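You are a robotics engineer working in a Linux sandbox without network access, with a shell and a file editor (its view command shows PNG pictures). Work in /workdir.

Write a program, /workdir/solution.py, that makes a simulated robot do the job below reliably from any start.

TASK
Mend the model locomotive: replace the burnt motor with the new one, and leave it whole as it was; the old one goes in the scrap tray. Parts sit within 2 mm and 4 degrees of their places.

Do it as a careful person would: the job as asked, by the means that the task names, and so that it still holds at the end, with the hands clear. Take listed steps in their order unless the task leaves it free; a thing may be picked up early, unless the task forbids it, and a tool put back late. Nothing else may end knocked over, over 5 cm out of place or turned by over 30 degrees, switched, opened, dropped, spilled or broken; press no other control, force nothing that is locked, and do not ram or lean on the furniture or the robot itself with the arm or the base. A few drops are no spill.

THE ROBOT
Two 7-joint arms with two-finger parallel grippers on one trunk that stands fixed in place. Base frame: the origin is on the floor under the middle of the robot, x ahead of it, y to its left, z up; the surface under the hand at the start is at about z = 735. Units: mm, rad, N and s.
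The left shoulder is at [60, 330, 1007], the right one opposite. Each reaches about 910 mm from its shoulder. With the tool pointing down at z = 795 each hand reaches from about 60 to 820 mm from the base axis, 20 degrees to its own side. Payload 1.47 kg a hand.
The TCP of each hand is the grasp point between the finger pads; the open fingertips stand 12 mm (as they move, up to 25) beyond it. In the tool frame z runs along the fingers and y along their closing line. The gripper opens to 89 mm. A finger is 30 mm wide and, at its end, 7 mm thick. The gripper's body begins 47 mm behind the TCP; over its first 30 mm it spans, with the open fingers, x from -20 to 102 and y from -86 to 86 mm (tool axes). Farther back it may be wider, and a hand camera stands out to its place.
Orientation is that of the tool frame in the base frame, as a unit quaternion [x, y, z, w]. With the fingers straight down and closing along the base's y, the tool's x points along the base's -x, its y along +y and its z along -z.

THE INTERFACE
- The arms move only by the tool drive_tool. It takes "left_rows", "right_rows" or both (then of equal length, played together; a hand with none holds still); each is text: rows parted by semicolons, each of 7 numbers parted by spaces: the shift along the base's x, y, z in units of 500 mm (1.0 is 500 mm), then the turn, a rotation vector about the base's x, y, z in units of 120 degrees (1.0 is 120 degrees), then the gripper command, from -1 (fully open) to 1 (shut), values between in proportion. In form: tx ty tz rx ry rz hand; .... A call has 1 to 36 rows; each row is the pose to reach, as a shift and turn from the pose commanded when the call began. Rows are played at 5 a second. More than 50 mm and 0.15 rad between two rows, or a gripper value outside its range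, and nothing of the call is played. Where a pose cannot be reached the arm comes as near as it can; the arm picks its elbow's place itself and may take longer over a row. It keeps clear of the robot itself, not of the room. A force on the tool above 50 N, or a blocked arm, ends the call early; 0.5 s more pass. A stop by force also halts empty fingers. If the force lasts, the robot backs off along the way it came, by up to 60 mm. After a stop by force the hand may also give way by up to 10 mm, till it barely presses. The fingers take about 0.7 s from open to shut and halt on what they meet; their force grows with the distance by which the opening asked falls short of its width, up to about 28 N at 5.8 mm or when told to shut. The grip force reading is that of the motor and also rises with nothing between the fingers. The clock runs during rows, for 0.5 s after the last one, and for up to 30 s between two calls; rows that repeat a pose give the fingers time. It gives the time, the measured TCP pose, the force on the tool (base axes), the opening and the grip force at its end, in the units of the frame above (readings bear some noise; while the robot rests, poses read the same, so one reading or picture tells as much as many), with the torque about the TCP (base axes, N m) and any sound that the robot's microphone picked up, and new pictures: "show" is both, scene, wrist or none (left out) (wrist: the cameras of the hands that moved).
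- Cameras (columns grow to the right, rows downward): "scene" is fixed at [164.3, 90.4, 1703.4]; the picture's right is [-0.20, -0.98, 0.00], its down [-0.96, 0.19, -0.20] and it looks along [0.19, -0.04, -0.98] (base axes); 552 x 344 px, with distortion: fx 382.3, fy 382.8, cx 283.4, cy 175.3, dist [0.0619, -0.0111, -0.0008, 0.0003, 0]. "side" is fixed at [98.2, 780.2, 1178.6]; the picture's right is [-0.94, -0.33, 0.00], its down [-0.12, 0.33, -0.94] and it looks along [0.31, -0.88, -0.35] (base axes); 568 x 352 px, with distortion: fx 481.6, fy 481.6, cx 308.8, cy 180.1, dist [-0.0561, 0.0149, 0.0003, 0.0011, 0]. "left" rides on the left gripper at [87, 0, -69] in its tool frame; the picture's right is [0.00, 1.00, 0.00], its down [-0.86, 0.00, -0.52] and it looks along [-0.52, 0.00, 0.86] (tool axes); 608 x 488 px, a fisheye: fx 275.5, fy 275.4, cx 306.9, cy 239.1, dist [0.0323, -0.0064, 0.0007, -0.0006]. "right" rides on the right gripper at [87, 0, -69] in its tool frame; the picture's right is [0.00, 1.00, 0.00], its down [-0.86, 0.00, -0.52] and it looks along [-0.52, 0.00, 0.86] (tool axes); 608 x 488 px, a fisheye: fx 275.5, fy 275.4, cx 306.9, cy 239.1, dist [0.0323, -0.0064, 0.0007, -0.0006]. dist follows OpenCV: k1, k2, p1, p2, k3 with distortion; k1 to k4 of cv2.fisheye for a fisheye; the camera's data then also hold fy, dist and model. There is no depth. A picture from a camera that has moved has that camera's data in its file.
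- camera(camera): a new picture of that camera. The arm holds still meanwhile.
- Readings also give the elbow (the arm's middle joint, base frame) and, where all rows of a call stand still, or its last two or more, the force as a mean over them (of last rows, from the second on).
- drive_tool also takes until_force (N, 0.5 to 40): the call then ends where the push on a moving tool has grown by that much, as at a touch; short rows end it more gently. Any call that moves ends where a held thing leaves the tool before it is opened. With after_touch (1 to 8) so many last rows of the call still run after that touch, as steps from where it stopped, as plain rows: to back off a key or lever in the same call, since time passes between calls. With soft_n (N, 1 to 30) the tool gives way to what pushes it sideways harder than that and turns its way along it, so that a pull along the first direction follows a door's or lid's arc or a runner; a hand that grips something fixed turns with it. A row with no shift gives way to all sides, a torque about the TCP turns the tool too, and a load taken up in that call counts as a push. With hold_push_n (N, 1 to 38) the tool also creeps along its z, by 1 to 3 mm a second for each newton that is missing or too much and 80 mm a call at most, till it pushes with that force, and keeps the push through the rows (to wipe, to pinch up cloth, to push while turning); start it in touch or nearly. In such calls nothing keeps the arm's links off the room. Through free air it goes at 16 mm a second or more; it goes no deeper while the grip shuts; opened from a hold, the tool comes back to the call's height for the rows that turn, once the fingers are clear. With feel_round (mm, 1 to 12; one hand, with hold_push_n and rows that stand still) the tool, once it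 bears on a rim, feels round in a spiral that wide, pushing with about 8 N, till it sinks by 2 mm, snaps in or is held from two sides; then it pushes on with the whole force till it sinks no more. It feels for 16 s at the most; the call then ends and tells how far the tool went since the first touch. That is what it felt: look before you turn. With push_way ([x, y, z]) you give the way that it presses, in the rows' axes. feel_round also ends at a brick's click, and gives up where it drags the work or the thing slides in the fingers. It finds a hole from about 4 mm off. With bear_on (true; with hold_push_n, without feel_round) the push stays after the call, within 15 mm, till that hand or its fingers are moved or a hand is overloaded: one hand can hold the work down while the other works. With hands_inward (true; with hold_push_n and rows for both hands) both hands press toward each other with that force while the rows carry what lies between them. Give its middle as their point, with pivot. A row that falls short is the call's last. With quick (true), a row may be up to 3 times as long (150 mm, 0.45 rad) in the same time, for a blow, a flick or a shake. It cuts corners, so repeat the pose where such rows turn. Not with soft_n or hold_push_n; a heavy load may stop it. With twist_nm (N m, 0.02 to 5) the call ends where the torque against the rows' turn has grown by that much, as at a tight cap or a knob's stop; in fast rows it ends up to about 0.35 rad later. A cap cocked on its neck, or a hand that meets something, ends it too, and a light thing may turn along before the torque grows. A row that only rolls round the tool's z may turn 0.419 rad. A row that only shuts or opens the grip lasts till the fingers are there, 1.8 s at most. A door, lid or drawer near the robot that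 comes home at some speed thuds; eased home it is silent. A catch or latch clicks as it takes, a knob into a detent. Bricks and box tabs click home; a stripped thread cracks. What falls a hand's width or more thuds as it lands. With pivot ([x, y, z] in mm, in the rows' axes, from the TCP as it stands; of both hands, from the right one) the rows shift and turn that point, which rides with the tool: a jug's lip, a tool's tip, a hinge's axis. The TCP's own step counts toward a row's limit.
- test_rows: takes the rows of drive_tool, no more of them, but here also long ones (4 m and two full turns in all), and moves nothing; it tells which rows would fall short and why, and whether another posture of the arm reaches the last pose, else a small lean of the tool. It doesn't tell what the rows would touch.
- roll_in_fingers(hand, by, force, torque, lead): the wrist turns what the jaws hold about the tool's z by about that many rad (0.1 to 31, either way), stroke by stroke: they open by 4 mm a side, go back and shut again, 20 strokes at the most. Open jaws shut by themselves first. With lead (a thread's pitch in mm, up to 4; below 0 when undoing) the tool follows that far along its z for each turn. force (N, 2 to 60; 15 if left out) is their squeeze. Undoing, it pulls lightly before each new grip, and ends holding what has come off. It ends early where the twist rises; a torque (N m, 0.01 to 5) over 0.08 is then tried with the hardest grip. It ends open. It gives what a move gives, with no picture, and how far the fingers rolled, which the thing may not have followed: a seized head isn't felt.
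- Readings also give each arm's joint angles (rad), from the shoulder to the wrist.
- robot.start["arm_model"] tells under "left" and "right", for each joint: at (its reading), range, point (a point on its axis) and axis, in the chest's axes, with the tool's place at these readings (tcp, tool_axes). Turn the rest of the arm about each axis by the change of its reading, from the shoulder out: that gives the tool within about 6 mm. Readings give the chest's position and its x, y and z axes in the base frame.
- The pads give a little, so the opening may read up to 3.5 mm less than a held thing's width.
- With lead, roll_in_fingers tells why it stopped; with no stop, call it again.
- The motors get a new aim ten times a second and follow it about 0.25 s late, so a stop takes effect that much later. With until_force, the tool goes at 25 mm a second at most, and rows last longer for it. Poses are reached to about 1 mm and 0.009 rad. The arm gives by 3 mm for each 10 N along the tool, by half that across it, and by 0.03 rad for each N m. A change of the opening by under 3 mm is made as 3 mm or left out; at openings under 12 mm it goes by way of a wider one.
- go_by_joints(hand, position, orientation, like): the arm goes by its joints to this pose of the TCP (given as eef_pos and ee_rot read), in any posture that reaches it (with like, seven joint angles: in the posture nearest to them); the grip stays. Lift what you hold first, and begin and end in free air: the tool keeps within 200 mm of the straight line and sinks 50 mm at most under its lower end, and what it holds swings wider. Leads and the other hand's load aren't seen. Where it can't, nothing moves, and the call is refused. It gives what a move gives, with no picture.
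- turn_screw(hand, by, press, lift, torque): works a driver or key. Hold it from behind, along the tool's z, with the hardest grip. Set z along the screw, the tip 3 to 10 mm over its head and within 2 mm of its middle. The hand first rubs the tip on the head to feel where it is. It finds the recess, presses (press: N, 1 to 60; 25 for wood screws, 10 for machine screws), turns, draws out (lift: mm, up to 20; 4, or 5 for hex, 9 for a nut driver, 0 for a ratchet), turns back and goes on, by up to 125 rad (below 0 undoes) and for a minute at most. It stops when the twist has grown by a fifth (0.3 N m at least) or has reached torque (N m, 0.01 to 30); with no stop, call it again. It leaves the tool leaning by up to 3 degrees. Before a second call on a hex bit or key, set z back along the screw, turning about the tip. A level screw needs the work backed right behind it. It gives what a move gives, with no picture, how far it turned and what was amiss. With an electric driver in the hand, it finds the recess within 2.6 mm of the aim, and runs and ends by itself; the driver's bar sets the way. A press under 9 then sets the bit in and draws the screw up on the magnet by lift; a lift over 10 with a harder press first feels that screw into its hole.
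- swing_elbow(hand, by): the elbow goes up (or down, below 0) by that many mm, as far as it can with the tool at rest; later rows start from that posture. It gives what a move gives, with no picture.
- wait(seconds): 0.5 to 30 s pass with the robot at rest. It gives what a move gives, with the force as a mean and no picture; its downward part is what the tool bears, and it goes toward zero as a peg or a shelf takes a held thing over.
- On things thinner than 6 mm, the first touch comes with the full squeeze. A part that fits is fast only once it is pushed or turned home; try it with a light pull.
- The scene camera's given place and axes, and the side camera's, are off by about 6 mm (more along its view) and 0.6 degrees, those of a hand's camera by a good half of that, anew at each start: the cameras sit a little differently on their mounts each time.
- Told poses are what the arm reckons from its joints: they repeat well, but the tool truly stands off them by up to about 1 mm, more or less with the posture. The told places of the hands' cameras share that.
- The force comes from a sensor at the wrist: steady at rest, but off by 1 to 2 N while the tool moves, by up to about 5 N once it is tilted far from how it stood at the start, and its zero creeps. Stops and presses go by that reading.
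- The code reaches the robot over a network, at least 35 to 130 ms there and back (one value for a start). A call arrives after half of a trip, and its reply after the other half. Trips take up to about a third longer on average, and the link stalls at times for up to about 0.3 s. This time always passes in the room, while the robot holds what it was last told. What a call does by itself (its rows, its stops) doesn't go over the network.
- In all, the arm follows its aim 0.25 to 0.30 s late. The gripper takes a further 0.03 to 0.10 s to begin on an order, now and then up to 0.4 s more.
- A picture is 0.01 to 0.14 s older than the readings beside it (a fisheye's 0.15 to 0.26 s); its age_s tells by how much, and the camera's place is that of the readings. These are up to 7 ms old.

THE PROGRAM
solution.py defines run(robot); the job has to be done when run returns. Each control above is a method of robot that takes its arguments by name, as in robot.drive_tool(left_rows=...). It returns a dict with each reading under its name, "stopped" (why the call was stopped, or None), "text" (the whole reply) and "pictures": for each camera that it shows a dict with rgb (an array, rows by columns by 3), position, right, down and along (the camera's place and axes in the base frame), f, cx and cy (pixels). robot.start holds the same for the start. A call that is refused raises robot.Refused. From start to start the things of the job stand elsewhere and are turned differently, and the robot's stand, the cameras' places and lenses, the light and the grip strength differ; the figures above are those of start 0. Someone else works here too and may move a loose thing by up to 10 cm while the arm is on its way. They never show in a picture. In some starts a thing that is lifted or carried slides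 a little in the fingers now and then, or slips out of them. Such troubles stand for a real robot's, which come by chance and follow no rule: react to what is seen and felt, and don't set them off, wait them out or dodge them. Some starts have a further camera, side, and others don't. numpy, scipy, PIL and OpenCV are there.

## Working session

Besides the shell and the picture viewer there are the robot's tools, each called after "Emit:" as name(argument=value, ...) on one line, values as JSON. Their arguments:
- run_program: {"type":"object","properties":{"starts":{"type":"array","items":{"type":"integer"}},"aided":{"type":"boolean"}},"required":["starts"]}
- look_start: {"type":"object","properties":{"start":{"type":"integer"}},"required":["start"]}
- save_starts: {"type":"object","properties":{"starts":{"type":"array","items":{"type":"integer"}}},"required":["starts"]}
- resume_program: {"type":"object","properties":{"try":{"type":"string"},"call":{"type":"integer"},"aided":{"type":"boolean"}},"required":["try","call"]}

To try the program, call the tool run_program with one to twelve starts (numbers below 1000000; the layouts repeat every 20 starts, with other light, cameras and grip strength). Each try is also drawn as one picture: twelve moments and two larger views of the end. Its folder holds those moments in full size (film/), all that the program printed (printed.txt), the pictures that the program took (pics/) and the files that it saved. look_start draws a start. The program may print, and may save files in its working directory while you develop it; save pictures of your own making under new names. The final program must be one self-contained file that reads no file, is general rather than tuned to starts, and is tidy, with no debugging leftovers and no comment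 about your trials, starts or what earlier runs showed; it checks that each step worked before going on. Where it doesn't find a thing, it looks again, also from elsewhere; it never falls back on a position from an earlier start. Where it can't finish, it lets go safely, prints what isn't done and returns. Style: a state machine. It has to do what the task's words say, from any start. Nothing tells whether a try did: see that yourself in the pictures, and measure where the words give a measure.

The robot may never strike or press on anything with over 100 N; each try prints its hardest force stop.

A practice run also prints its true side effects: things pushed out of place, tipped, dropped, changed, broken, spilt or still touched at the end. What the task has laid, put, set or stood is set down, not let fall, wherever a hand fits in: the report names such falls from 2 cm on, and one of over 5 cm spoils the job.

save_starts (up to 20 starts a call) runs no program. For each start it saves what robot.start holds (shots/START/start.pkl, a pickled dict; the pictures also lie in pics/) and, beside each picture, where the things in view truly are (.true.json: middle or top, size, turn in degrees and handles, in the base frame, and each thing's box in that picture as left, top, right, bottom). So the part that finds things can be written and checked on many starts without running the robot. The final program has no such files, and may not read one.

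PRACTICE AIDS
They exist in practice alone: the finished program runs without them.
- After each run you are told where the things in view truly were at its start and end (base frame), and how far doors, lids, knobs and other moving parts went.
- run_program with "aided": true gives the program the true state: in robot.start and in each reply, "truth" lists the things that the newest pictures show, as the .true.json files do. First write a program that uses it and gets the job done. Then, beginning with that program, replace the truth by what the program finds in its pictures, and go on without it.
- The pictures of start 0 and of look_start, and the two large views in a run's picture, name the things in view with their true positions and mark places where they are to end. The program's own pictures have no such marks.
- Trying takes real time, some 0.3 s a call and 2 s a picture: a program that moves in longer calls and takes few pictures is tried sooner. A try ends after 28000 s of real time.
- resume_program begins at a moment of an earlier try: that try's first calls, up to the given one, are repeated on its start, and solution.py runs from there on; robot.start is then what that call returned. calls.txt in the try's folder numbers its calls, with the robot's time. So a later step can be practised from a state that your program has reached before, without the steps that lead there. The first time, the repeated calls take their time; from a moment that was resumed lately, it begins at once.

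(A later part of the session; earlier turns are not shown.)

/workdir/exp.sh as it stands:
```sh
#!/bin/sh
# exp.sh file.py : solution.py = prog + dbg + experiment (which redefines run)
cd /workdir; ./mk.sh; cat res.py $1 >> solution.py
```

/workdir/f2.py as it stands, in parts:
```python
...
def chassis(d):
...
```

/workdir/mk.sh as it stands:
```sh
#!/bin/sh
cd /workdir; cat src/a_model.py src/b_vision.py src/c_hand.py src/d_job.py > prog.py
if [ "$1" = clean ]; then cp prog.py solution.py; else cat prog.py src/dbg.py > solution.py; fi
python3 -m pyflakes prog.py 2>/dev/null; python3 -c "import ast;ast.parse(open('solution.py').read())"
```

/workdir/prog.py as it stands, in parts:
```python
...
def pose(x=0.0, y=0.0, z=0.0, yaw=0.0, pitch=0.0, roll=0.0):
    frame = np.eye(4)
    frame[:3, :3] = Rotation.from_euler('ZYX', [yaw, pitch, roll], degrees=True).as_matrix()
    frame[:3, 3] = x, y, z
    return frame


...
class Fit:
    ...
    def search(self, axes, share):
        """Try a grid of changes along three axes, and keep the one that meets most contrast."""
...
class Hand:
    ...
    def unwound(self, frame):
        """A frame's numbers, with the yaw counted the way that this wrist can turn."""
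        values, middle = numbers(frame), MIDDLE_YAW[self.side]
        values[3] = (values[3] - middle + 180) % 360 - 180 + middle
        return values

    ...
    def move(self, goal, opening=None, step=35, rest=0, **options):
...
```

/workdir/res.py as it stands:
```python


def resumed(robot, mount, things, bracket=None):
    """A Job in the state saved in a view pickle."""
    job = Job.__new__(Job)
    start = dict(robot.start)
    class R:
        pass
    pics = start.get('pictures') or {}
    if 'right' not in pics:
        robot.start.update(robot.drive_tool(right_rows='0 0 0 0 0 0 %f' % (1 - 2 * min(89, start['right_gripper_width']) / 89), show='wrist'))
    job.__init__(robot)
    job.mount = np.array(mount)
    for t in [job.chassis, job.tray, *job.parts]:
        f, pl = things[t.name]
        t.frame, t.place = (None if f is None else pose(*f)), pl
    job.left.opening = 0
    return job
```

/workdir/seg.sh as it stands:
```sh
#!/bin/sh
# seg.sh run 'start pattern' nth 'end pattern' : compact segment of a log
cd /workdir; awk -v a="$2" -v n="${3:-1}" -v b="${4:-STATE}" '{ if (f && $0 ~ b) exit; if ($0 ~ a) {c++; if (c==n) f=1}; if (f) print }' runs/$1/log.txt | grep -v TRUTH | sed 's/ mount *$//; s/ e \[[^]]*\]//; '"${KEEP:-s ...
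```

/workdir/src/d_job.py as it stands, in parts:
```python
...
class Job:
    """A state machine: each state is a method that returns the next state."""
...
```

```bash
cd /workdir; KEEP=' ' ./seg.sh 024_start14 'STATE grip burnt' 1 'STATE set_down' 125 | sed 's/stopped in row/ROW/' | tail -n +4 | head -30; KEEP=' ' ./seg.sh 024_start11 'STATE pull_off burnt' 1 'STATE set_down' 125 | sed 's/stopped in row/ROW/' | tail -n +6 | head -22
```

```text
 120 r n6 [401.5 63.6 796.6 -270. 0. -0.5] F [0.1 0. -0.2] T [0.02, 0.0, 0.0] w 27.6 L0.4 until_force
 121 r n3 [401.3 63.7 796.6 -269.8 0. -0.5] F [-0.9 0.1 -0.2] T [0.01, 0.0, 0.01] w 15.9 L0.2 
STATE pull_off burnt motor t=195.4
 122 l n7 [401.8 208.2 818.4 89.6 62. -0.1] F [0.8 -0.3 0.] T [0.02, 0.05, -0.09] w 44.4 L0.0 
 123 l n10 [402.1 122.2 798.4 90. 62. 0.] F [0.4 -0.4 0.2] T [0.07, 0.03, -0.05] w 44.4 L0.2 until_force
 124 l n3 [402.1 122.3 798.4 90. 62. 0.] F [0.2 -0.3 0.1] T [0.04, 0.01, -0.02] w 31.2 L0.1 
 125 l n3 [402.1 122.3 798.4 90. 62. 0.] F [0.5 -0.3 0.] T [0.04, 0.03, -0.05] w 31.2 L0.0 
 126 l n3 [402.1 122.3 798.4 90. 62. 0.] F [0.4 -0.2 0.1] T [0.04, 0.02, -0.04] w 31.2 L0.1 
 127 l n7 [402.6 122.4 793.4 90.1 62.1 0.1] F [0.6 0. 0.7] T [0.02, 0.03, -0.05] w 31.2 L0.7 TOUCH
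 128 l n10 [403.5 122.9 792.4 91.5 63.5 2.] F [-5.6 3.9 34.5] T [-0.36, 0.89, -0.24] w 32.7 L34.5 hold_push_n push_way
 129 r n3 [400.3 63.3 797. -270. 0. -0.6] F [-0.6 0.1 -0.3] T [-0.04, -0.09, 0.0] w 15.9 L34.4 
 130 r n3 [400.4 63.3 797. -270. 0. -0.6] F [-2.1 0.5 -1.6] T [-0.05, -0.06, -0.01] w 15.9 L34.4 
 131 r n3 [400.2 63.3 797.2 -269.8 0. -0.6] F [-2.4 0.7 -3.4] T [0.0, -0.01, 0.0] w 15.9 L32.5 
 132 r n3 [399.7 63.3 798. -269.8 0. -0.5] F [-2.8 0.8 -4.5] T [0.01, 0.0, 0.0] w 15.9 L32.1 
 133 r n3 [399.7 63.3 798.2 -269.8 0.1 -0.4] F [-3.3 1.1 -4.7] T [-0.02, 0.02, 0.01] w 15.9 L31.8 
 134 r n3 [399.3 63.1 799.2 -269.8 0. -0.3] F [-3.9 0.9 -7.6] T [0.04, 0.06, 0.0] w 15.9 L33.0 
 135 r n3 [398.9 63.1 799.5 -269.8 0.1 -0.2] F [-4.2 -0.5 -7.7] T [0.05, 0.06, 0.01] w 15.9 L32.6 
 136 r n3 [399.1 63.4 800.1 -269.6 0.2 -0.2] F [-4.3 0.1 -8.7] T [-0.04, 0.07, 0.13] w 15.9 L32.3 
 137 r n3 [398.5 63.3 800.7 -269.7 0.2 -0.3] F [-3.9 0. -9.3] T [-0.02, 0.04, 0.1] w 15.9 L32.3 
 138 r n3 [398.8 63.4 801.4 -269.6 0.3 -0.2] F [-3.5 0.7 -10.6] T [-0.07, 0.07, 0.17] w 15.9 L31.9 
 139 r n3 [401. 63.6 807.5 -270. 0. -0.6] F [-0.1 0.1 -0.8] T [-0.01, -0.02, 0.0] w 15.9 L25.4 
 140 l n3 [402.7 122. 789.1 89.5 63.1 -0.3] F [0.1 -1.2 14.7] T [-0.23, 0.26, -0.04] w 32.4 L14.7 
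 141 l n3 [402.8 122.4 789.3 90.1 62.5 -0.1] F [2.5 -2.1 3.7] T [-0.09, 0.02, 0.01] w 32.4 L3.7 
 142 l n2 [400.8 123.1 793. 89.8 62. -0.3] F [0.5 -0.3 0.1] T [0.05, 0.03, -0.06] w 44.1 L0.1 
 143 l n5 [402.3 208.2 823.7 90.3 61.9 0.6] F [0.6 -0.3 0.] T [0.03, 0.03, -0.07] w 44.1 L0.0 
 144 l n6 [403. 378.7 923.3 89.4 62.3 -0.6] F [0.2 -0.4 0.] T [0.04, 0.01, -0.02] w 44.1 L0.0 
STATE carry burnt motor t=231.8
 145 r n1 [401.1 63. 818.8 -269.9 0. -0.5] F [-0.1 0.4 -1.] T [-0.04, -0.02, 0.0] w 15.9 L0.0 
 146 r n6 [281.3 125.1 818.6 -270.2 -0.1 -0.2] F [0.3 -0.1 -0.5] T [0.01, 0.03, 0.01] w 15.9 L0.1 
 147 r n4 [281.1 125.3 818.5 -270. -0.1 -0.1] F [0. 0. -0.9] T [0.0, 0.0, 0.01] w 15.9 L0.2 show
 126 l n3 [399.2 22.9 799. 90.5 61.9 -0.] F [-0.6 0.5 1.6] T [0.18, -0.04, 0.07] w 31.2 L1.6 
 127 l n7 [399.7 22.8 793.7 90.5 61.9 -0.] F [-0.5 0.4 2.1] T [0.23, -0.04, 0.08] w 31.2 L2.1 TOUCH
 128 l n10 [401.4 21.9 792.3 90.7 63.4 1.1] F [-5.8 5.7 32.7] T [-0.13, 0.58, -0.09] w 33.2 L32.7 hold_push_n push_way
 129 r n3 [398.9 -36.4 797.9 -269.8 0.2 -0.2] F [-1.7 -3. 0.1] T [0.08, -0.09, 0.0] w 16.0 L32.7 
 130 r n3 [398.8 -36.4 798. -269.8 0.3 -0.2] F [-1.1 -3.1 -2.5] T [0.06, -0.08, -0.01] w 16.0 L32.7 
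 131 r n3 [398.6 -36.3 798.2 -269.8 0.3 -0.2] F [-1. -3. -5.2] T [0.01, -0.08, -0.02] w 16.0 L32.9 
 132 r n3 [398.3 -36.5 798.6 -269.8 0.3 0.] F [-2.7 -2.3 -7.1] T [0.05, -0.01, -0.02] w 16.0 L32.6 
 133 r n3 [397.9 -36.4 799.9 -269.7 0.3 -0.2] F [-3.2 -2.2 -7.2] T [0.03, 0.01, 0.03] w 16.0 L31.5 
 134 r n3 [397.3 -36.4 800.4 -269.6 0.3 0.] F [-3.7 -2.2 -7.2] T [0.02, 0.03, 0.04] w 16.0 L31.0 
 135 r n3 [397.4 -36.3 800.9 -269.5 0.4 0.1] F [-4.3 -2.4 -8.1] T [0.02, 0.1, 0.12] w 16.0 L30.6 
 136 r n3 [397.1 -36.4 801.7 -269.5 0.4 0.1] F [-3.5 -1.8 -9.] T [0.09, 0.04, 0.1] w 16.0 L30.2 
 137 r n3 [397.5 -36.4 802. -269.5 0.4 0.1] F [-3.2 -2.5 -9.5] T [0.04, 0.06, 0.11] w 16.0 L30.0 
 138 r n3 [398.7 -35.9 807.5 -269.8 0.1 -0.2] F [-0.8 -0.5 -0.6] T [0.06, -0.12, -0.01] w 16.0 L30.7 
 139 l n3 [402. 20.9 790.9 89.8 63.1 -0.5] F [2.2 -3.3 15.9] T [-0.11, 0.26, 0.07] w 40.0 L15.9 
 140 l n3 [398.9 21.3 791.1 90.5 62.8 0.4] F [-3.6 1.1 14.] T [0.01, 0.24, 0.07] w 32.0 L14.0 
 141 l n3 [398.9 21.4 791.9 90.3 62.3 -0.1] F [0.3 -2.3 4.6] T [0.08, 0.03, 0.12] w 32.0 L4.6 
 142 l n3 [399.1 21.8 792.3 90.4 61.9 -0.1] F [1.5 -0.8 1.9] T [0.19, -0.08, 0.11] w 31.6 L1.9 
 143 l n2 [397.7 22.7 797.6 90.4 61.9 -0.1] F [-0.6 0.4 1.7] T [0.21, -0.04, 0.07] w 44.8 L1.7 
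 144 l n5 [399.2 109. 824.2 89.7 61.9 -0.4] F [-0.4 0.4 1.7] T [0.21, -0.03, 0.04] w 44.8 L1.7 
 145 l n6 [398.6 279.1 923.7 90.3 62.1 -0.1] F [-0.9 0.2 1.6] T [0.2, -0.06, 0.1] w 44.8 L1.6 
STATE carry burnt motor t=243.5
 146 r n2 [399.2 -36.4 826.7 -269.8 0.2 -0.2] F [-0.1 -0.9 -0.5] T [0.14, -0.01, -0.01] w 16.0 L1.5 
```

```bash
cd /workdir; python3 - <<'EOF'
import re,glob
for d in sorted(glob.glob('runs/024_start*'),key=lambda x:int(x.split('start')[1])):
    L=open(d+'/log.txt').read().splitlines(); out=[]
    num=lambda l,k:[float(v) for v in re.search(k+r' ?\[([^\]]*)\]',l).group(1).replace(',',' ').split()]
    for i,l in enumerate(L):
        if l.startswith('STATE'): part=l.split()[2][:3]
        if 'hold_push_n' in l:
            a,b,c=num(L[i-1],r'n\d+'),num(l,r'n\d+'),num(L[i-5],r'n\d+'); w=float(re.search(r' w ([\d.]+)',l).group(1))
            j=i+1; 
            while ' r n' in L[j]: j+=1
            Lf=re.search(r'L([-\d.]+)',L[j-1]).group(1)
            out.append('%s c%.1f dx%.1f dz%.1f w%.1f Fx%.0f Ty%.1f L%s'%(part,a[0]-c[0],b[0]-a[0],b[2]-a[2],w,num(l,'F')[0],num(l,'T')[1],Lf))
    print(d[9:],' | '.join(out[:3]))
EOF
```

```text
start2 she c0.3 dx1.7 dz-1.2 w33.3 Fx-7 Ty0.4 L33.0 | dec c0.8 dx3.3 dz-2.1 w32.3 Fx-5 Ty0.8 L34.8 | bur c-0.1 dx3.1 dz-1.2 w33.3 Fx-4 Ty0.7 L33.1
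start6 she c0.1 dx0.6 dz-1.0 w35.1 Fx-6 Ty0.4 L33.8 | dec c0.0 dx2.3 dz-0.7 w30.8 Fx-0 Ty0.5 L33.9
start7 
start8 she c-1.1 dx1.1 dz-0.9 w33.1 Fx-10 Ty0.5 L33.4
start9 she c-0.2 dx2.9 dz-1.3 w33.6 Fx-5 Ty0.6 L33.7 | dec c0.0 dx2.8 dz-1.5 w32.9 Fx-4 Ty0.8 L33.1 | dec c0.1 dx4.0 dz-1.2 w32.9 Fx-3 Ty0.8 L33.5
start10 she c-0.1 dx1.6 dz-1.1 w33.5 Fx-9 Ty0.6 L32.7
start11 she c0.1 dx1.6 dz-1.1 w33.6 Fx-8 Ty0.5 L35.3 | dec c0.5 dx3.5 dz-1.2 w32.8 Fx-4 Ty0.7 L33.3 | bur c0.4 dx1.7 dz-1.4 w33.2 Fx-6 Ty0.6 L30.7
start12 she c0.6 dx1.2 dz-1.0 w33.3 Fx-11 Ty0.7 L33.5
start13 she c0.5 dx-0.1 dz-0.6 w31.2 Fx-4 Ty0.3 L36.0 | dec c0.0 dx1.3 dz-1.6 w34.8 Fx-1 Ty0.6 L0.3 | dec c-0.3 dx2.5 dz-1.0 w31.6 Fx0 Ty0.8 L33.8
start14 she c-0.6 dx1.2 dz-0.9 w33.3 Fx-7 Ty0.6 L33.0 | dec c1.0 dx0.7 dz-1.5 w32.7 Fx-6 Ty0.9 L34.6 | bur c0.5 dx0.9 dz-1.0 w32.7 Fx-6 Ty0.9 L25.4
start15 she c0.0 dx1.8 dz-1.0 w33.6 Fx-9 Ty0.7 L34.2 | dec c0.4 dx4.3 dz-1.0 w32.0 Fx-4 Ty0.8 L34.5 | bur c1.1 dx1.3 dz-1.5 w33.6 Fx-7 Ty0.8 L31.6
start16 she c0.4 dx1.0 dz-1.2 w33.2 Fx-8 Ty0.7 L35.2 | dec c0.5 dx1.6 dz-1.6 w33.6 Fx-6 Ty0.9 L32.2 | bur c0.1 dx2.4 dz-1.2 w33.6 Fx-6 Ty0.9 L31.4
```

```bash
cd /workdir; grep -E "FIT|SPOT" runs/024_start15/log.txt | head -9 | sed 's/  */ /g; s/\[ /[/g' | cut -c1-120; sed -n 258,266p runs/024_start15/log.txt | grep -v TRUTH | sed 's/ T \[[^]]*\]//; s/  */ /g; s/\[ /[/g' | cut -c1-130; sed -n 79,85p runs/024_start8/log.txt | sed 's/ T \[[^]]*\]//; s/  */ /g; s/\[ /[/g' | cut -c1-130
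cat > x2.py <<'EOF'
def run(robot):
    job = Job(robot); L = job.left
    C = pose(450, 115, 769, 90); job.chassis.frame = C
    def say(t): print(t, L.unwound(L.frame), job.readings['left_joint angles'], job.readings['left_elbow'])
    for x, z, th in ((330, 200, 0), (330, 200, 30), (300, 150, 45), (200, 90, 62), (130, 60, 62), (330, 200, 30), (300, 130, 62)):
        try: L.move(C @ pose(x, 0, z, 0, th), 44)
        except Trouble as e: print(e)
        say((x, z, th))
EOF
./exp.sh x2.py
```

```text
 SPOT v1 h43 r320 [505.5 -38.5 769. -90. ] 0.64
 SPOT v2 h43 r38 [503.9 -38.1 769. -90. ] 0.73
 FIT v2 h43 [504.5 -36.2 762.1 89.8 0. -0.2] chg [1.9 -0.6 -6.9 -0.2 0. -0.2] sup 0.36 slack 9 7
 SPOT v3 h43 r38 [503.9 -38.1 769. -90. ] 0.70
 FIT v3 h43 [499.6 -39.6 770.1 89.9 -0. -0.2] chg [-1.5 4.3 1.1 -0.1 -0. -0.2] sup 0.45 slack 9 7
 SPOT v4 h43 r38 [497.9 -39.1 769. -90. ] 0.72
 FIT v4 h43 [499.9 -35.1 770.6 89.8 0.3 -0. ] chg [4. -2. 1.6 -0.2 0.3 -0. ] sup 0.31 slack 9 7
 SPOT v5 h43 r38 [495.9 -31.1 769. -90. ] 0.75
 FIT v5 h43 [499.7 -34.1 769.4 89.8 -0.3 0.3] chg [-3. -3.8 0.4 -0.2 -0.3 0.3] sup 0.36 slack 9 7
 166 l n3 [496.7 23.2 790.7 90.1 62.5 -0.3] e [3.3 0.8 -1.3 -0.3 -0.3 -0.3] F [-0.5 -2.3 8.9] w 32.4 L8.9 
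 167 l n3 [496.7 23.3 790.7 90. 62.4 -0.3] e [3.5 -0.1 -0.9 -0. -0.1 0.1] F [0.9 -1.9 3. ] w 32.4 L3.0 
 168 l n2 [496.2 25.8 794.4 91.1 61.9 0.4] e [3.2 0.5 1.2 0.5 -0.5 -0.3] F [0.5 -0.4 0.2] w 44.0 L0.2 
 169 l n5 [499.6 109.7 823.8 90.4 62. 0.1] e [-0.4 -0.5 -0.1 0. 0. 0.1] F [0. -0.4 0.1] w 44.0 L0.1 
 170 l n6 [498.7 279.3 923.6 89.7 61.8 -0.4] e [-0.4 -0.4 -0.6 -0.3 -0.2 0.2] F [0.2 0.3 0.1] w 44.0 L0.1 
STATE carry burnt motor t=292.8 mount 
 171 r n2 [500.3 -34.9 826.7 -269.8 -0.1 -0.1] e [-0. -0.6 0.3 -0. 0. 0. ] F [0.4 0.3 -0.3] w 16.0 L0.0 
 172 r n10 [423.2 108.8 827.1 -269.6 -0.2 0.1] e [-76.3 -39.8 0.7 0.1 -0.2 0.1] F [0.4 0. 0. ] w 16.0 L-0.1 
TROUBLE carry the right hand cannot reach its pose
STATE carry shell t=87.5 mount 
 50 r n3 [400. -85.1 844.7 -269.8 0.2 0.1] e [-0.3 0.4 -0.3 -0. -0. 0. ] F [-0.1 0.1 -0.6] w 35.9 L0.4 
 51 r n4 [334. -95.5 844.6 -270.1 0.2 -0.1] e [2.7 -21.7 -0.4 -0.1 -0. -0.1] F [-0.1 0. -0.4] w 37.1 L0.3 stopped in row 4 (left h
TROUBLE carry the right hand was stopped: stopped in row 4 (left hand): the held thing left the tool; the commanded pose is now th
STATE recover shell t=90.5 mount 
STATE carry shell t=90.5 mount 
 52 r n3 [321.7 -96.4 812.4 -271. -0.7 -1.8] e [1.8 -9.4 18.1 -1. -0.9 -1.8] F [8.9 -2.2 34.6] w 36.3 L-0.1 
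```

Emit:
run_program(starts=[7], aided=true)

```text
start 7: the program ran to its end; ended at 8 s after 7 calls; force stops 0; side effects: none; picture: runs/025_start7/film.png
truly, at the start (base frame, mm): new motor middle [395.0, -47.0, 754.0], turned 45.0 degrees; locomotive shell middle [450.0, 115.0, 790.0], turned -90.0 degrees; scrap tray top [335.0, 280.0, 748.0], turned -90.0 degrees; blue lead middle [540.0, 521.0, 737.0]; locomotive leaflet middle [667.0, 115.0, 877.0], turned -90.0 degrees; locomotive chassis middle [450.0, 115.0, 770.0], turned -90.0 degrees; scrap tray middle [335.0, 280.0, 756.0], turned -90.0 degrees; yellow lead middle [625.0, 521.0, 737.0]; cream project board middle [510.0, 115.0, 749.0], turned -90.0 degrees; blue plug middle [520.0, 675.0, 741.0], turned -180.0 degrees; blue plug middle [560.0, 675.0, 741.0], turned -180.0 degrees; yellow plug middle [605.0, 675.0, 741.0], turned -180.0 degrees; yellow plug middle [645.0, 675.0, 741.0], turned -180.0 degrees
truly, at the end (base frame, mm): new motor middle [395.0, -47.0, 754.0], turned 45.0 degrees; locomotive shell middle [450.0, 115.0, 790.0], turned -90.0 degrees; scrap tray top [335.0, 280.0, 748.0], turned -90.0 degrees; blue lead middle [540.0, 521.0, 737.0]; scrap tray middle [335.0, 280.0, 756.0], turned -90.0 degrees; yellow lead middle [625.0, 521.0, 737.0]; locomotive leaflet middle [667.0, 115.0, 877.0], turned -90.0 degrees; locomotive chassis middle [450.0, 115.0, 770.0], turned -90.0 degrees; blue plug middle [520.0, 675.0, 741.0], turned -180.0 degrees; cream project board middle [510.0, 115.0, 749.0], turned -90.0 degrees; blue plug middle [560.0, 675.0, 741.0], turned -180.0 degrees; yellow plug middle [605.0, 675.0, 741.0], turned -180.0 degrees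; yellow plug middle [645.0, 675.0, 741.0], turned -180.0 degrees
the left hand cannot reach its pose
(330, 200, 0) [457.2 434.5 979.9  71.6  -0.1  -0.1] [-2.585, -1.96, 0.616, 2.063, 1.529, 2.576, 3.063] [320.0, 203.9, 935.1]
the left hand cannot reach its pose
(330, 200, 30) [456.3 434.1 978.8  72.    1.2   0.1] [-2.627, -1.974, 0.59, 2.054, 1.548, 2.625, 3.063] [324.1, 214.1, 932.1]
the left hand cannot reach its pose
(300, 150, 45) [456.4 433.4 976.9  72.    2.2   0.2] [-2.627, -1.967, 0.602, 2.047, 1.548, 2.632, 3.061] [324.0, 215.0, 934.0]
the left hand cannot reach its pose
(200, 90, 62) [455.3 432.5 974.8  72.    2.9   0.4] [-2.627, -1.967, 0.607, 2.044, 1.545, 2.637, 3.058] [324.0, 215.0, 934.0]
the left hand cannot reach its pose
(130, 60, 62) [455.2 431.9 973.1  72.1   3.3   0.4] [-2.674, -1.998, 0.562, 2.047, 1.583, 2.691, 3.058] [326.9, 226.9, 926.0]
the left hand cannot reach its pose
(330, 200, 30) [454.4 431.5 973.3  72.5   3.9   0.6] [-2.653, -1.977, 0.592, 2.039, 1.557, 2.674, 3.06] [327.0, 221.0, 931.1]
the left hand cannot reach its pose
(300, 130, 62) [453.9 430.7 970.4  73.    5.6   0.7] [-2.655, -1.969, 0.607, 2.028, 1.557, 2.686, 3.063] [327.9, 222.9, 932.9]
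```

```bash
cd /workdir && ls && cat mk.sh exp.sh && wc -l src/* && cat src/a_model.py
```

```text
011_start0.mount
011_start9.mount
base.py
c1.py
c2.py
chk.py
core.py
dimfit.py
e1.py
e10.py
e2.py
e3.py
e4.py
e5.py
e6.py
e7.py
e8.py
e9.py
exp.sh
f1.py
f2.py
f3.py
f4.py
f5.py
geo.py
ik.py
lg.sh
m.png
m2.png
m_cha.png
m_dec.png
m_mot.png
m_wei.png
mk.sh
mont.py
off.py
ov.py
ov0.png
ov1.png
pics
prog.py
prog_v1.py
res.py
runs
seg.sh
shots
sm.sh
solution.py
src
st.py
start0
t1.py
t2.py
t3.py
t4.py
t5.py
t6.py
t7.py
t8.py
tr.py
x1.py
x2.py
#!/bin/sh
cd /workdir; cat src/a_model.py src/b_vision.py src/c_hand.py src/d_job.py > prog.py
if [ "$1" = clean ]; then cp prog.py solution.py; else cat prog.py src/dbg.py > solution.py; fi
python3 -m pyflakes prog.py 2>/dev/null; python3 -c "import ast;ast.parse(open('solution.py').read())"
#!/bin/sh
# exp.sh file.py : solution.py = prog + dbg + experiment (which redefines run)
cd /workdir; ./mk.sh; cat res.py $1 >> solution.py
  213 src/a_model.py
  215 src/b_vision.py
  130 src/c_hand.py
  563 src/d_job.py
   40 src/dbg.py
 1161 total
"""Replace the burnt motor of the model locomotive with the new one.

The right hand takes off shell, decoder, weight and motor while the left one holds the chassis
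down, puts the burnt motor in the scrap tray, and builds the locomotive up again. Things are found
by their colours and then measured by fitting their edges in the right hand's camera.

Units are mm, degrees and N. A frame is a 4 x 4 matrix. A thing's frame has its origin under its
middle, x along its length and z up. A hand's frame has its origin at the TCP, the fingers along
-z, closing along y, and the camera on the -x side.
"""
import collections
import dataclasses
import itertools

import cv2
import numpy as np
from numpy.linalg import inv, norm
from scipy.ndimage import maximum_filter1d
from scipy.optimize import least_squares
from scipy.spatial.transform import Rotation


# ---------------------------------------------------------------------------------------- geometry

def pose(x=0.0, y=0.0, z=0.0, yaw=0.0, pitch=0.0, roll=0.0):
    frame = np.eye(4)
    frame[:3, :3] = Rotation.from_euler('ZYX', [yaw, pitch, roll], degrees=True).as_matrix()
    frame[:3, 3] = x, y, z
    return frame


def numbers(frame):
    """The inverse of pose: x, y, z, yaw, pitch, roll."""
    return np.r_[frame[:3, 3], Rotation.from_matrix(frame[:3, :3]).as_euler('ZYX', degrees=True)]


def carried(frame, points):
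    return np.asarray(points, float) @ frame[:3, :3].T + frame[:3, 3]


def raised(frame, by):
    return pose(z=by) @ frame


def levelled(frame):
    return pose(*numbers(frame)[:4])


def tilt(frame):
    return np.degrees(np.arccos(np.clip(frame[2, 2], -1, 1)))


def box(x0, x1, y0, y1, z0, z1):
    return np.sort(np.reshape([x0, x1, y0, y1, z0, z1], (3, 2)).astype(float))


def box_skin(bounds, spacing):
    """Points on the faces of a box."""
    axes = [np.linspace(lo, hi, int((hi - lo) / spacing) + 2) for lo, hi in bounds]
    grid = np.stack(np.meshgrid(*axes), -1).reshape(-1, 3)
    return grid[((grid == bounds[:, 0]) | (grid == bounds[:, 1])).any(1)]


def hidden(eye, points, bodies):
    """Which of the points the bodies hide from the eye."""
    covered = np.zeros(len(points), bool)
    for frame, boxes in bodies:
        start = carried(inv(frame), points)
        ray = carried(inv(frame), eye) - start
        ray[abs(ray) < 1e-9] = 1e-9
        for bounds in boxes:
            near, far = (bounds[:, 0] + 0.25 - start) / ray, (bounds[:, 1] - 0.25 - start) / ray
            covered |= np.minimum(near, far).max(1).clip(min=0) < np.maximum(near, far).min(1).clip(max=1)
    return covered


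# ------------------------------------------------------------------------------------------ shapes

def chain(*points):
    return list(zip(points[:-1], points[1:]))


def rectangle(x0, x1, half_width, z):
    return chain((x0, -half_width, z), (x1, -half_width, z), (x1, half_width, z), (x0, half_width, z),
                 (x0, -half_width, z))


def ring(centre, radius, first, second, sides=16):
    angles = np.linspace(0, 2 * np.pi, sides + 1)[:, None]
    rim = np.cos(angles) * first + np.sin(angles) * second
    return chain(*(centre + rim * radius / np.cos(np.pi / sides)))


def both_sides(edges):
    return [np.multiply(edge, (1, side, 1)) for edge in edges for side in (1, -1)]


def both_ends(edges):
    return [np.multiply(edge, (end, 1, 1)) for edge in edges for end in (1, -1)]


def block(colour, x0, x1, half_width, z0, z1):
    return [(colour, box(x0, x1, -half_width, half_width, z0, z1))]


def twin_blocks(colour, x0, x1, *rest):
    return block(colour, x0, x1, *rest) + block(colour, -x1, -x0, *rest)


class Shape:
    """Coloured boxes that fill a thing, and points along the edges that show in a picture."""

    def __init__(self, solids, edges):
        self.solids, self.edges = solids, np.array(edges, float)
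        self.boxes = np.array([bounds for _, bounds in solids])
        self.hull = np.c_[self.boxes[:, :, 0].min(0), self.boxes[:, :, 1].max(0)]
        self.height = self.hull[2, 1]
        self.skin = np.vstack([box_skin(bounds, 3) for bounds in self.boxes])
        points, tangents = [], []
        for start, end in self.edges:
            count = max(1, int(norm(end - start) / 2))
            points += [start + (end - start) * (k + 0.5) / count for k in range(count)]
            tangents += [(end - start) / norm(end - start)] * count
        self.points, self.tangents = np.array(points), np.array(tangents)

    def colours_from_above(self, x, y):
        """The thing's colour at these places, or '' beside it."""
        colours = np.full(x.shape, '', 'U8')
        for colour, bounds in sorted(self.solids, key=lambda solid: solid[1][2, 1]):
            colours[(x >= bounds[0, 0]) & (x <= bounds[0, 1]) & (y >= bounds[1, 0]) & (y <= bounds[1, 1])] = colour
        return colours

    def level_of(self, colour):
        heights = np.array([bounds[2] for name, bounds in self.solids if name == colour])
        return (heights.min() + heights.max()) / 2


X, Y, Z = np.eye(3)


def shell_shape():
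    roof = [(21.15, 18.5 * v, 43.6 - 3.4 * v * v) for v in np.linspace(-1, 1, 7)]
    side = [((24, 13.6, 35.7), (82.5, 13.6, 35.7)), ((24, 15.35, 33.3), (82.5, 15.35, 33.3)),
            ((82.5, 15.35, 0), (82.5, 15.35, 33.3)), ((22, 15.35, 0), (82.5, 15.35, 0)),
            ((19.1, 18.2, 0), (19.1, 18.2, 37)), ((0, 18.5, 40.4), (21.15, 18.5, 40.4))]
    for z in (19.2, 22.8):
        side += [((22, 15.35, z), (82.5, 15.35, z)), ((0, 18.2, z), (18, 18.2, z))]
    end = [((82.5, -13.6, 35.7), (82.5, 13.6, 35.7)), ((82.5, -15.35, 0), (82.5, 15.35, 0))]
    return Shape(block('orange', -82.5, 82.5, 15.35, 0, 33.3) + block('orange', -82.5, 82.5, 13.6, 0, 35.7)
                 + block('orange', -19.1, 19.1, 18.2, 0, 40) + twin_blocks('slate', 62, 74, 6, 35, 36)
                 + block('slate', -21.15, 21.15, 18.5, 39.2, 40.4) + block('slate', -21.15, 21.15, 8, 40, 42.8),
                 both_ends(both_sides(side) + end + chain(*roof) + ring((68, 0, 36.4), 8, X, Y)))


def decoder_shape():
    traces = [((18, y, 11.9), (60.3, y, 11.9)) for y in (6.7, 8.35)]
    end = (rectangle(25.9, 36.4, 4.1, 12.1) + rectangle(61.2, 66.3, 2.1, 14.1) + both_sides(traces)
           + [((17.1, -9.55, 11.9), (17.1, 9.55, 11.9))])
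    return Shape(block('green', -66.1, 66.1, 10, 10.2, 11.9) + block('blue', -17.1, 17.1, 9.55, 11, 18)
                 + twin_blocks('slate', 47.7, 58.9, 5.5, 0, 10.5),
                 rectangle(-66.1, 66.1, 10, 11.9) + rectangle(-17.1, 17.1, 9.55, 18) + both_ends(end))


def weight_shape():
    side = chain((0, 10.4, 17.1), (31.3, 10.4, 17.1), (31.3, 10.4, 0), (41.05, 10.4, 0), (41.05, 10.4, 23))
    return Shape(block('grey', -41.05, 41.05, 10.4, 17.1, 23) + twin_blocks('grey', 31.3, 41.05, 10.4, 0, 23),
                 rectangle(-41.05, 41.05, 10.4, 23)
                 + both_ends(both_sides(side) + [((41.05, -10.4, 0), (41.05, 10.4, 0))]))


def motor_shape(body, flywheel):
    side = chain((0, 8, 17), (14.7, 8, 17), (14.7, 4.05, 20.3))
    end = (both_sides(side) + rectangle(9, 13, 2, 20.3)
           + ring((19.5, 0, 10), 7.2, Y, Z, 14) + ring((25.8, 0, 10), 7.2, Y, Z, 14))
    solids = block(body, -15, 15, 8, 0, 17) + block(body, -15, 15, 6, 0, 18.5) + block(body, -15, 15, 4, 0, 20.3)
    for half_width, half_height in ((6.8, 2.5), (5.1, 5.1), (2.5, 6.8)):
        solids += twin_blocks(flywheel, 19.2, 26.2, half_width, 10 - half_height, 10 + half_height)
    return Shape(solids, rectangle(-14.7, 14.7, 4.05, 20.3) + both_ends(end))


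def chassis_shape():
    """The chassis on its track, with the origin in the middle of the deck."""
    def socket(x0, x1, half_width, z, wall):
        return rectangle(x0, x1, half_width, z) + rectangle(x0 + wall, x1 - wall, half_width - wall, z)

    end = (socket(29.25, 42.9, 12.4, 4.8, 1.4) + socket(45.1, 61.3, 8, 19.1, 2.05)
           + rectangle(71.75, 78.4, 10.7, 9))
    return Shape(block('slate', -105, 105, 18.5, -17, 0) + block('brown', -131, 131, 24, -25, -17)
                 + twin_blocks('brown', 106, 116, 16, -17, -5) + twin_blocks('slate', 29.25, 42.9, 12.4, 0, 4.8)
                 + twin_blocks('slate', 45.1, 61.3, 8, 0, 19.1) + twin_blocks('slate', 71.75, 78.4, 10.7, 0, 9),
                 rectangle(-98.6, 98.6, 18.5, 0) + socket(-18, 18, 10.4, 1.8, 1.7) + both_ends(end))


def tray_shape():
    walls = [('red', box(-65, 65, 41 * side, 45 * side, 0, 25)) for side in (1, -1)]
    return Shape(block('red', -65, 65, 45, 0, 4) + twin_blocks('red', 61, 65, 45, 0, 25) + walls,
                 both_ends([((65, -36, 25), (65, 36, 25))]) + both_sides([((-56, 45, 25), (56, 45, 25))]))


def hand_boxes(width):
    """What a hand fills at this opening: fingers, their links, body and camera."""
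    tip, half = -finger_reach(width), width / 2
    boxes = [box(-22, 22, -50, 50, 47, 77), box(-45, 45, -45, 45, 77, 220), box(-104, -68, -18, 18, 47, 100)]
    for side in (1, -1):
        for half_breadth, thickness, z0, z1 in ((15, 8, tip, tip + 15), (15, 14, tip + 15, tip + 35),
                                                (20, 26, tip + 35, tip + 48), (20, 56 - 0.3 * half, tip + 48, 77)):
            boxes.append(box(-half_breadth, half_breadth, side * half, side * (half + thickness), z0, z1))
    return np.array(boxes)


def finger_reach(width):
    """How far the fingertips stand beyond the TCP."""
    return np.interp(width, [0, 16, 25, 35, 45, 60, 89], [24.5, 25.3, 25.3, 24.6, 23.4, 21.1, 12.1])
```

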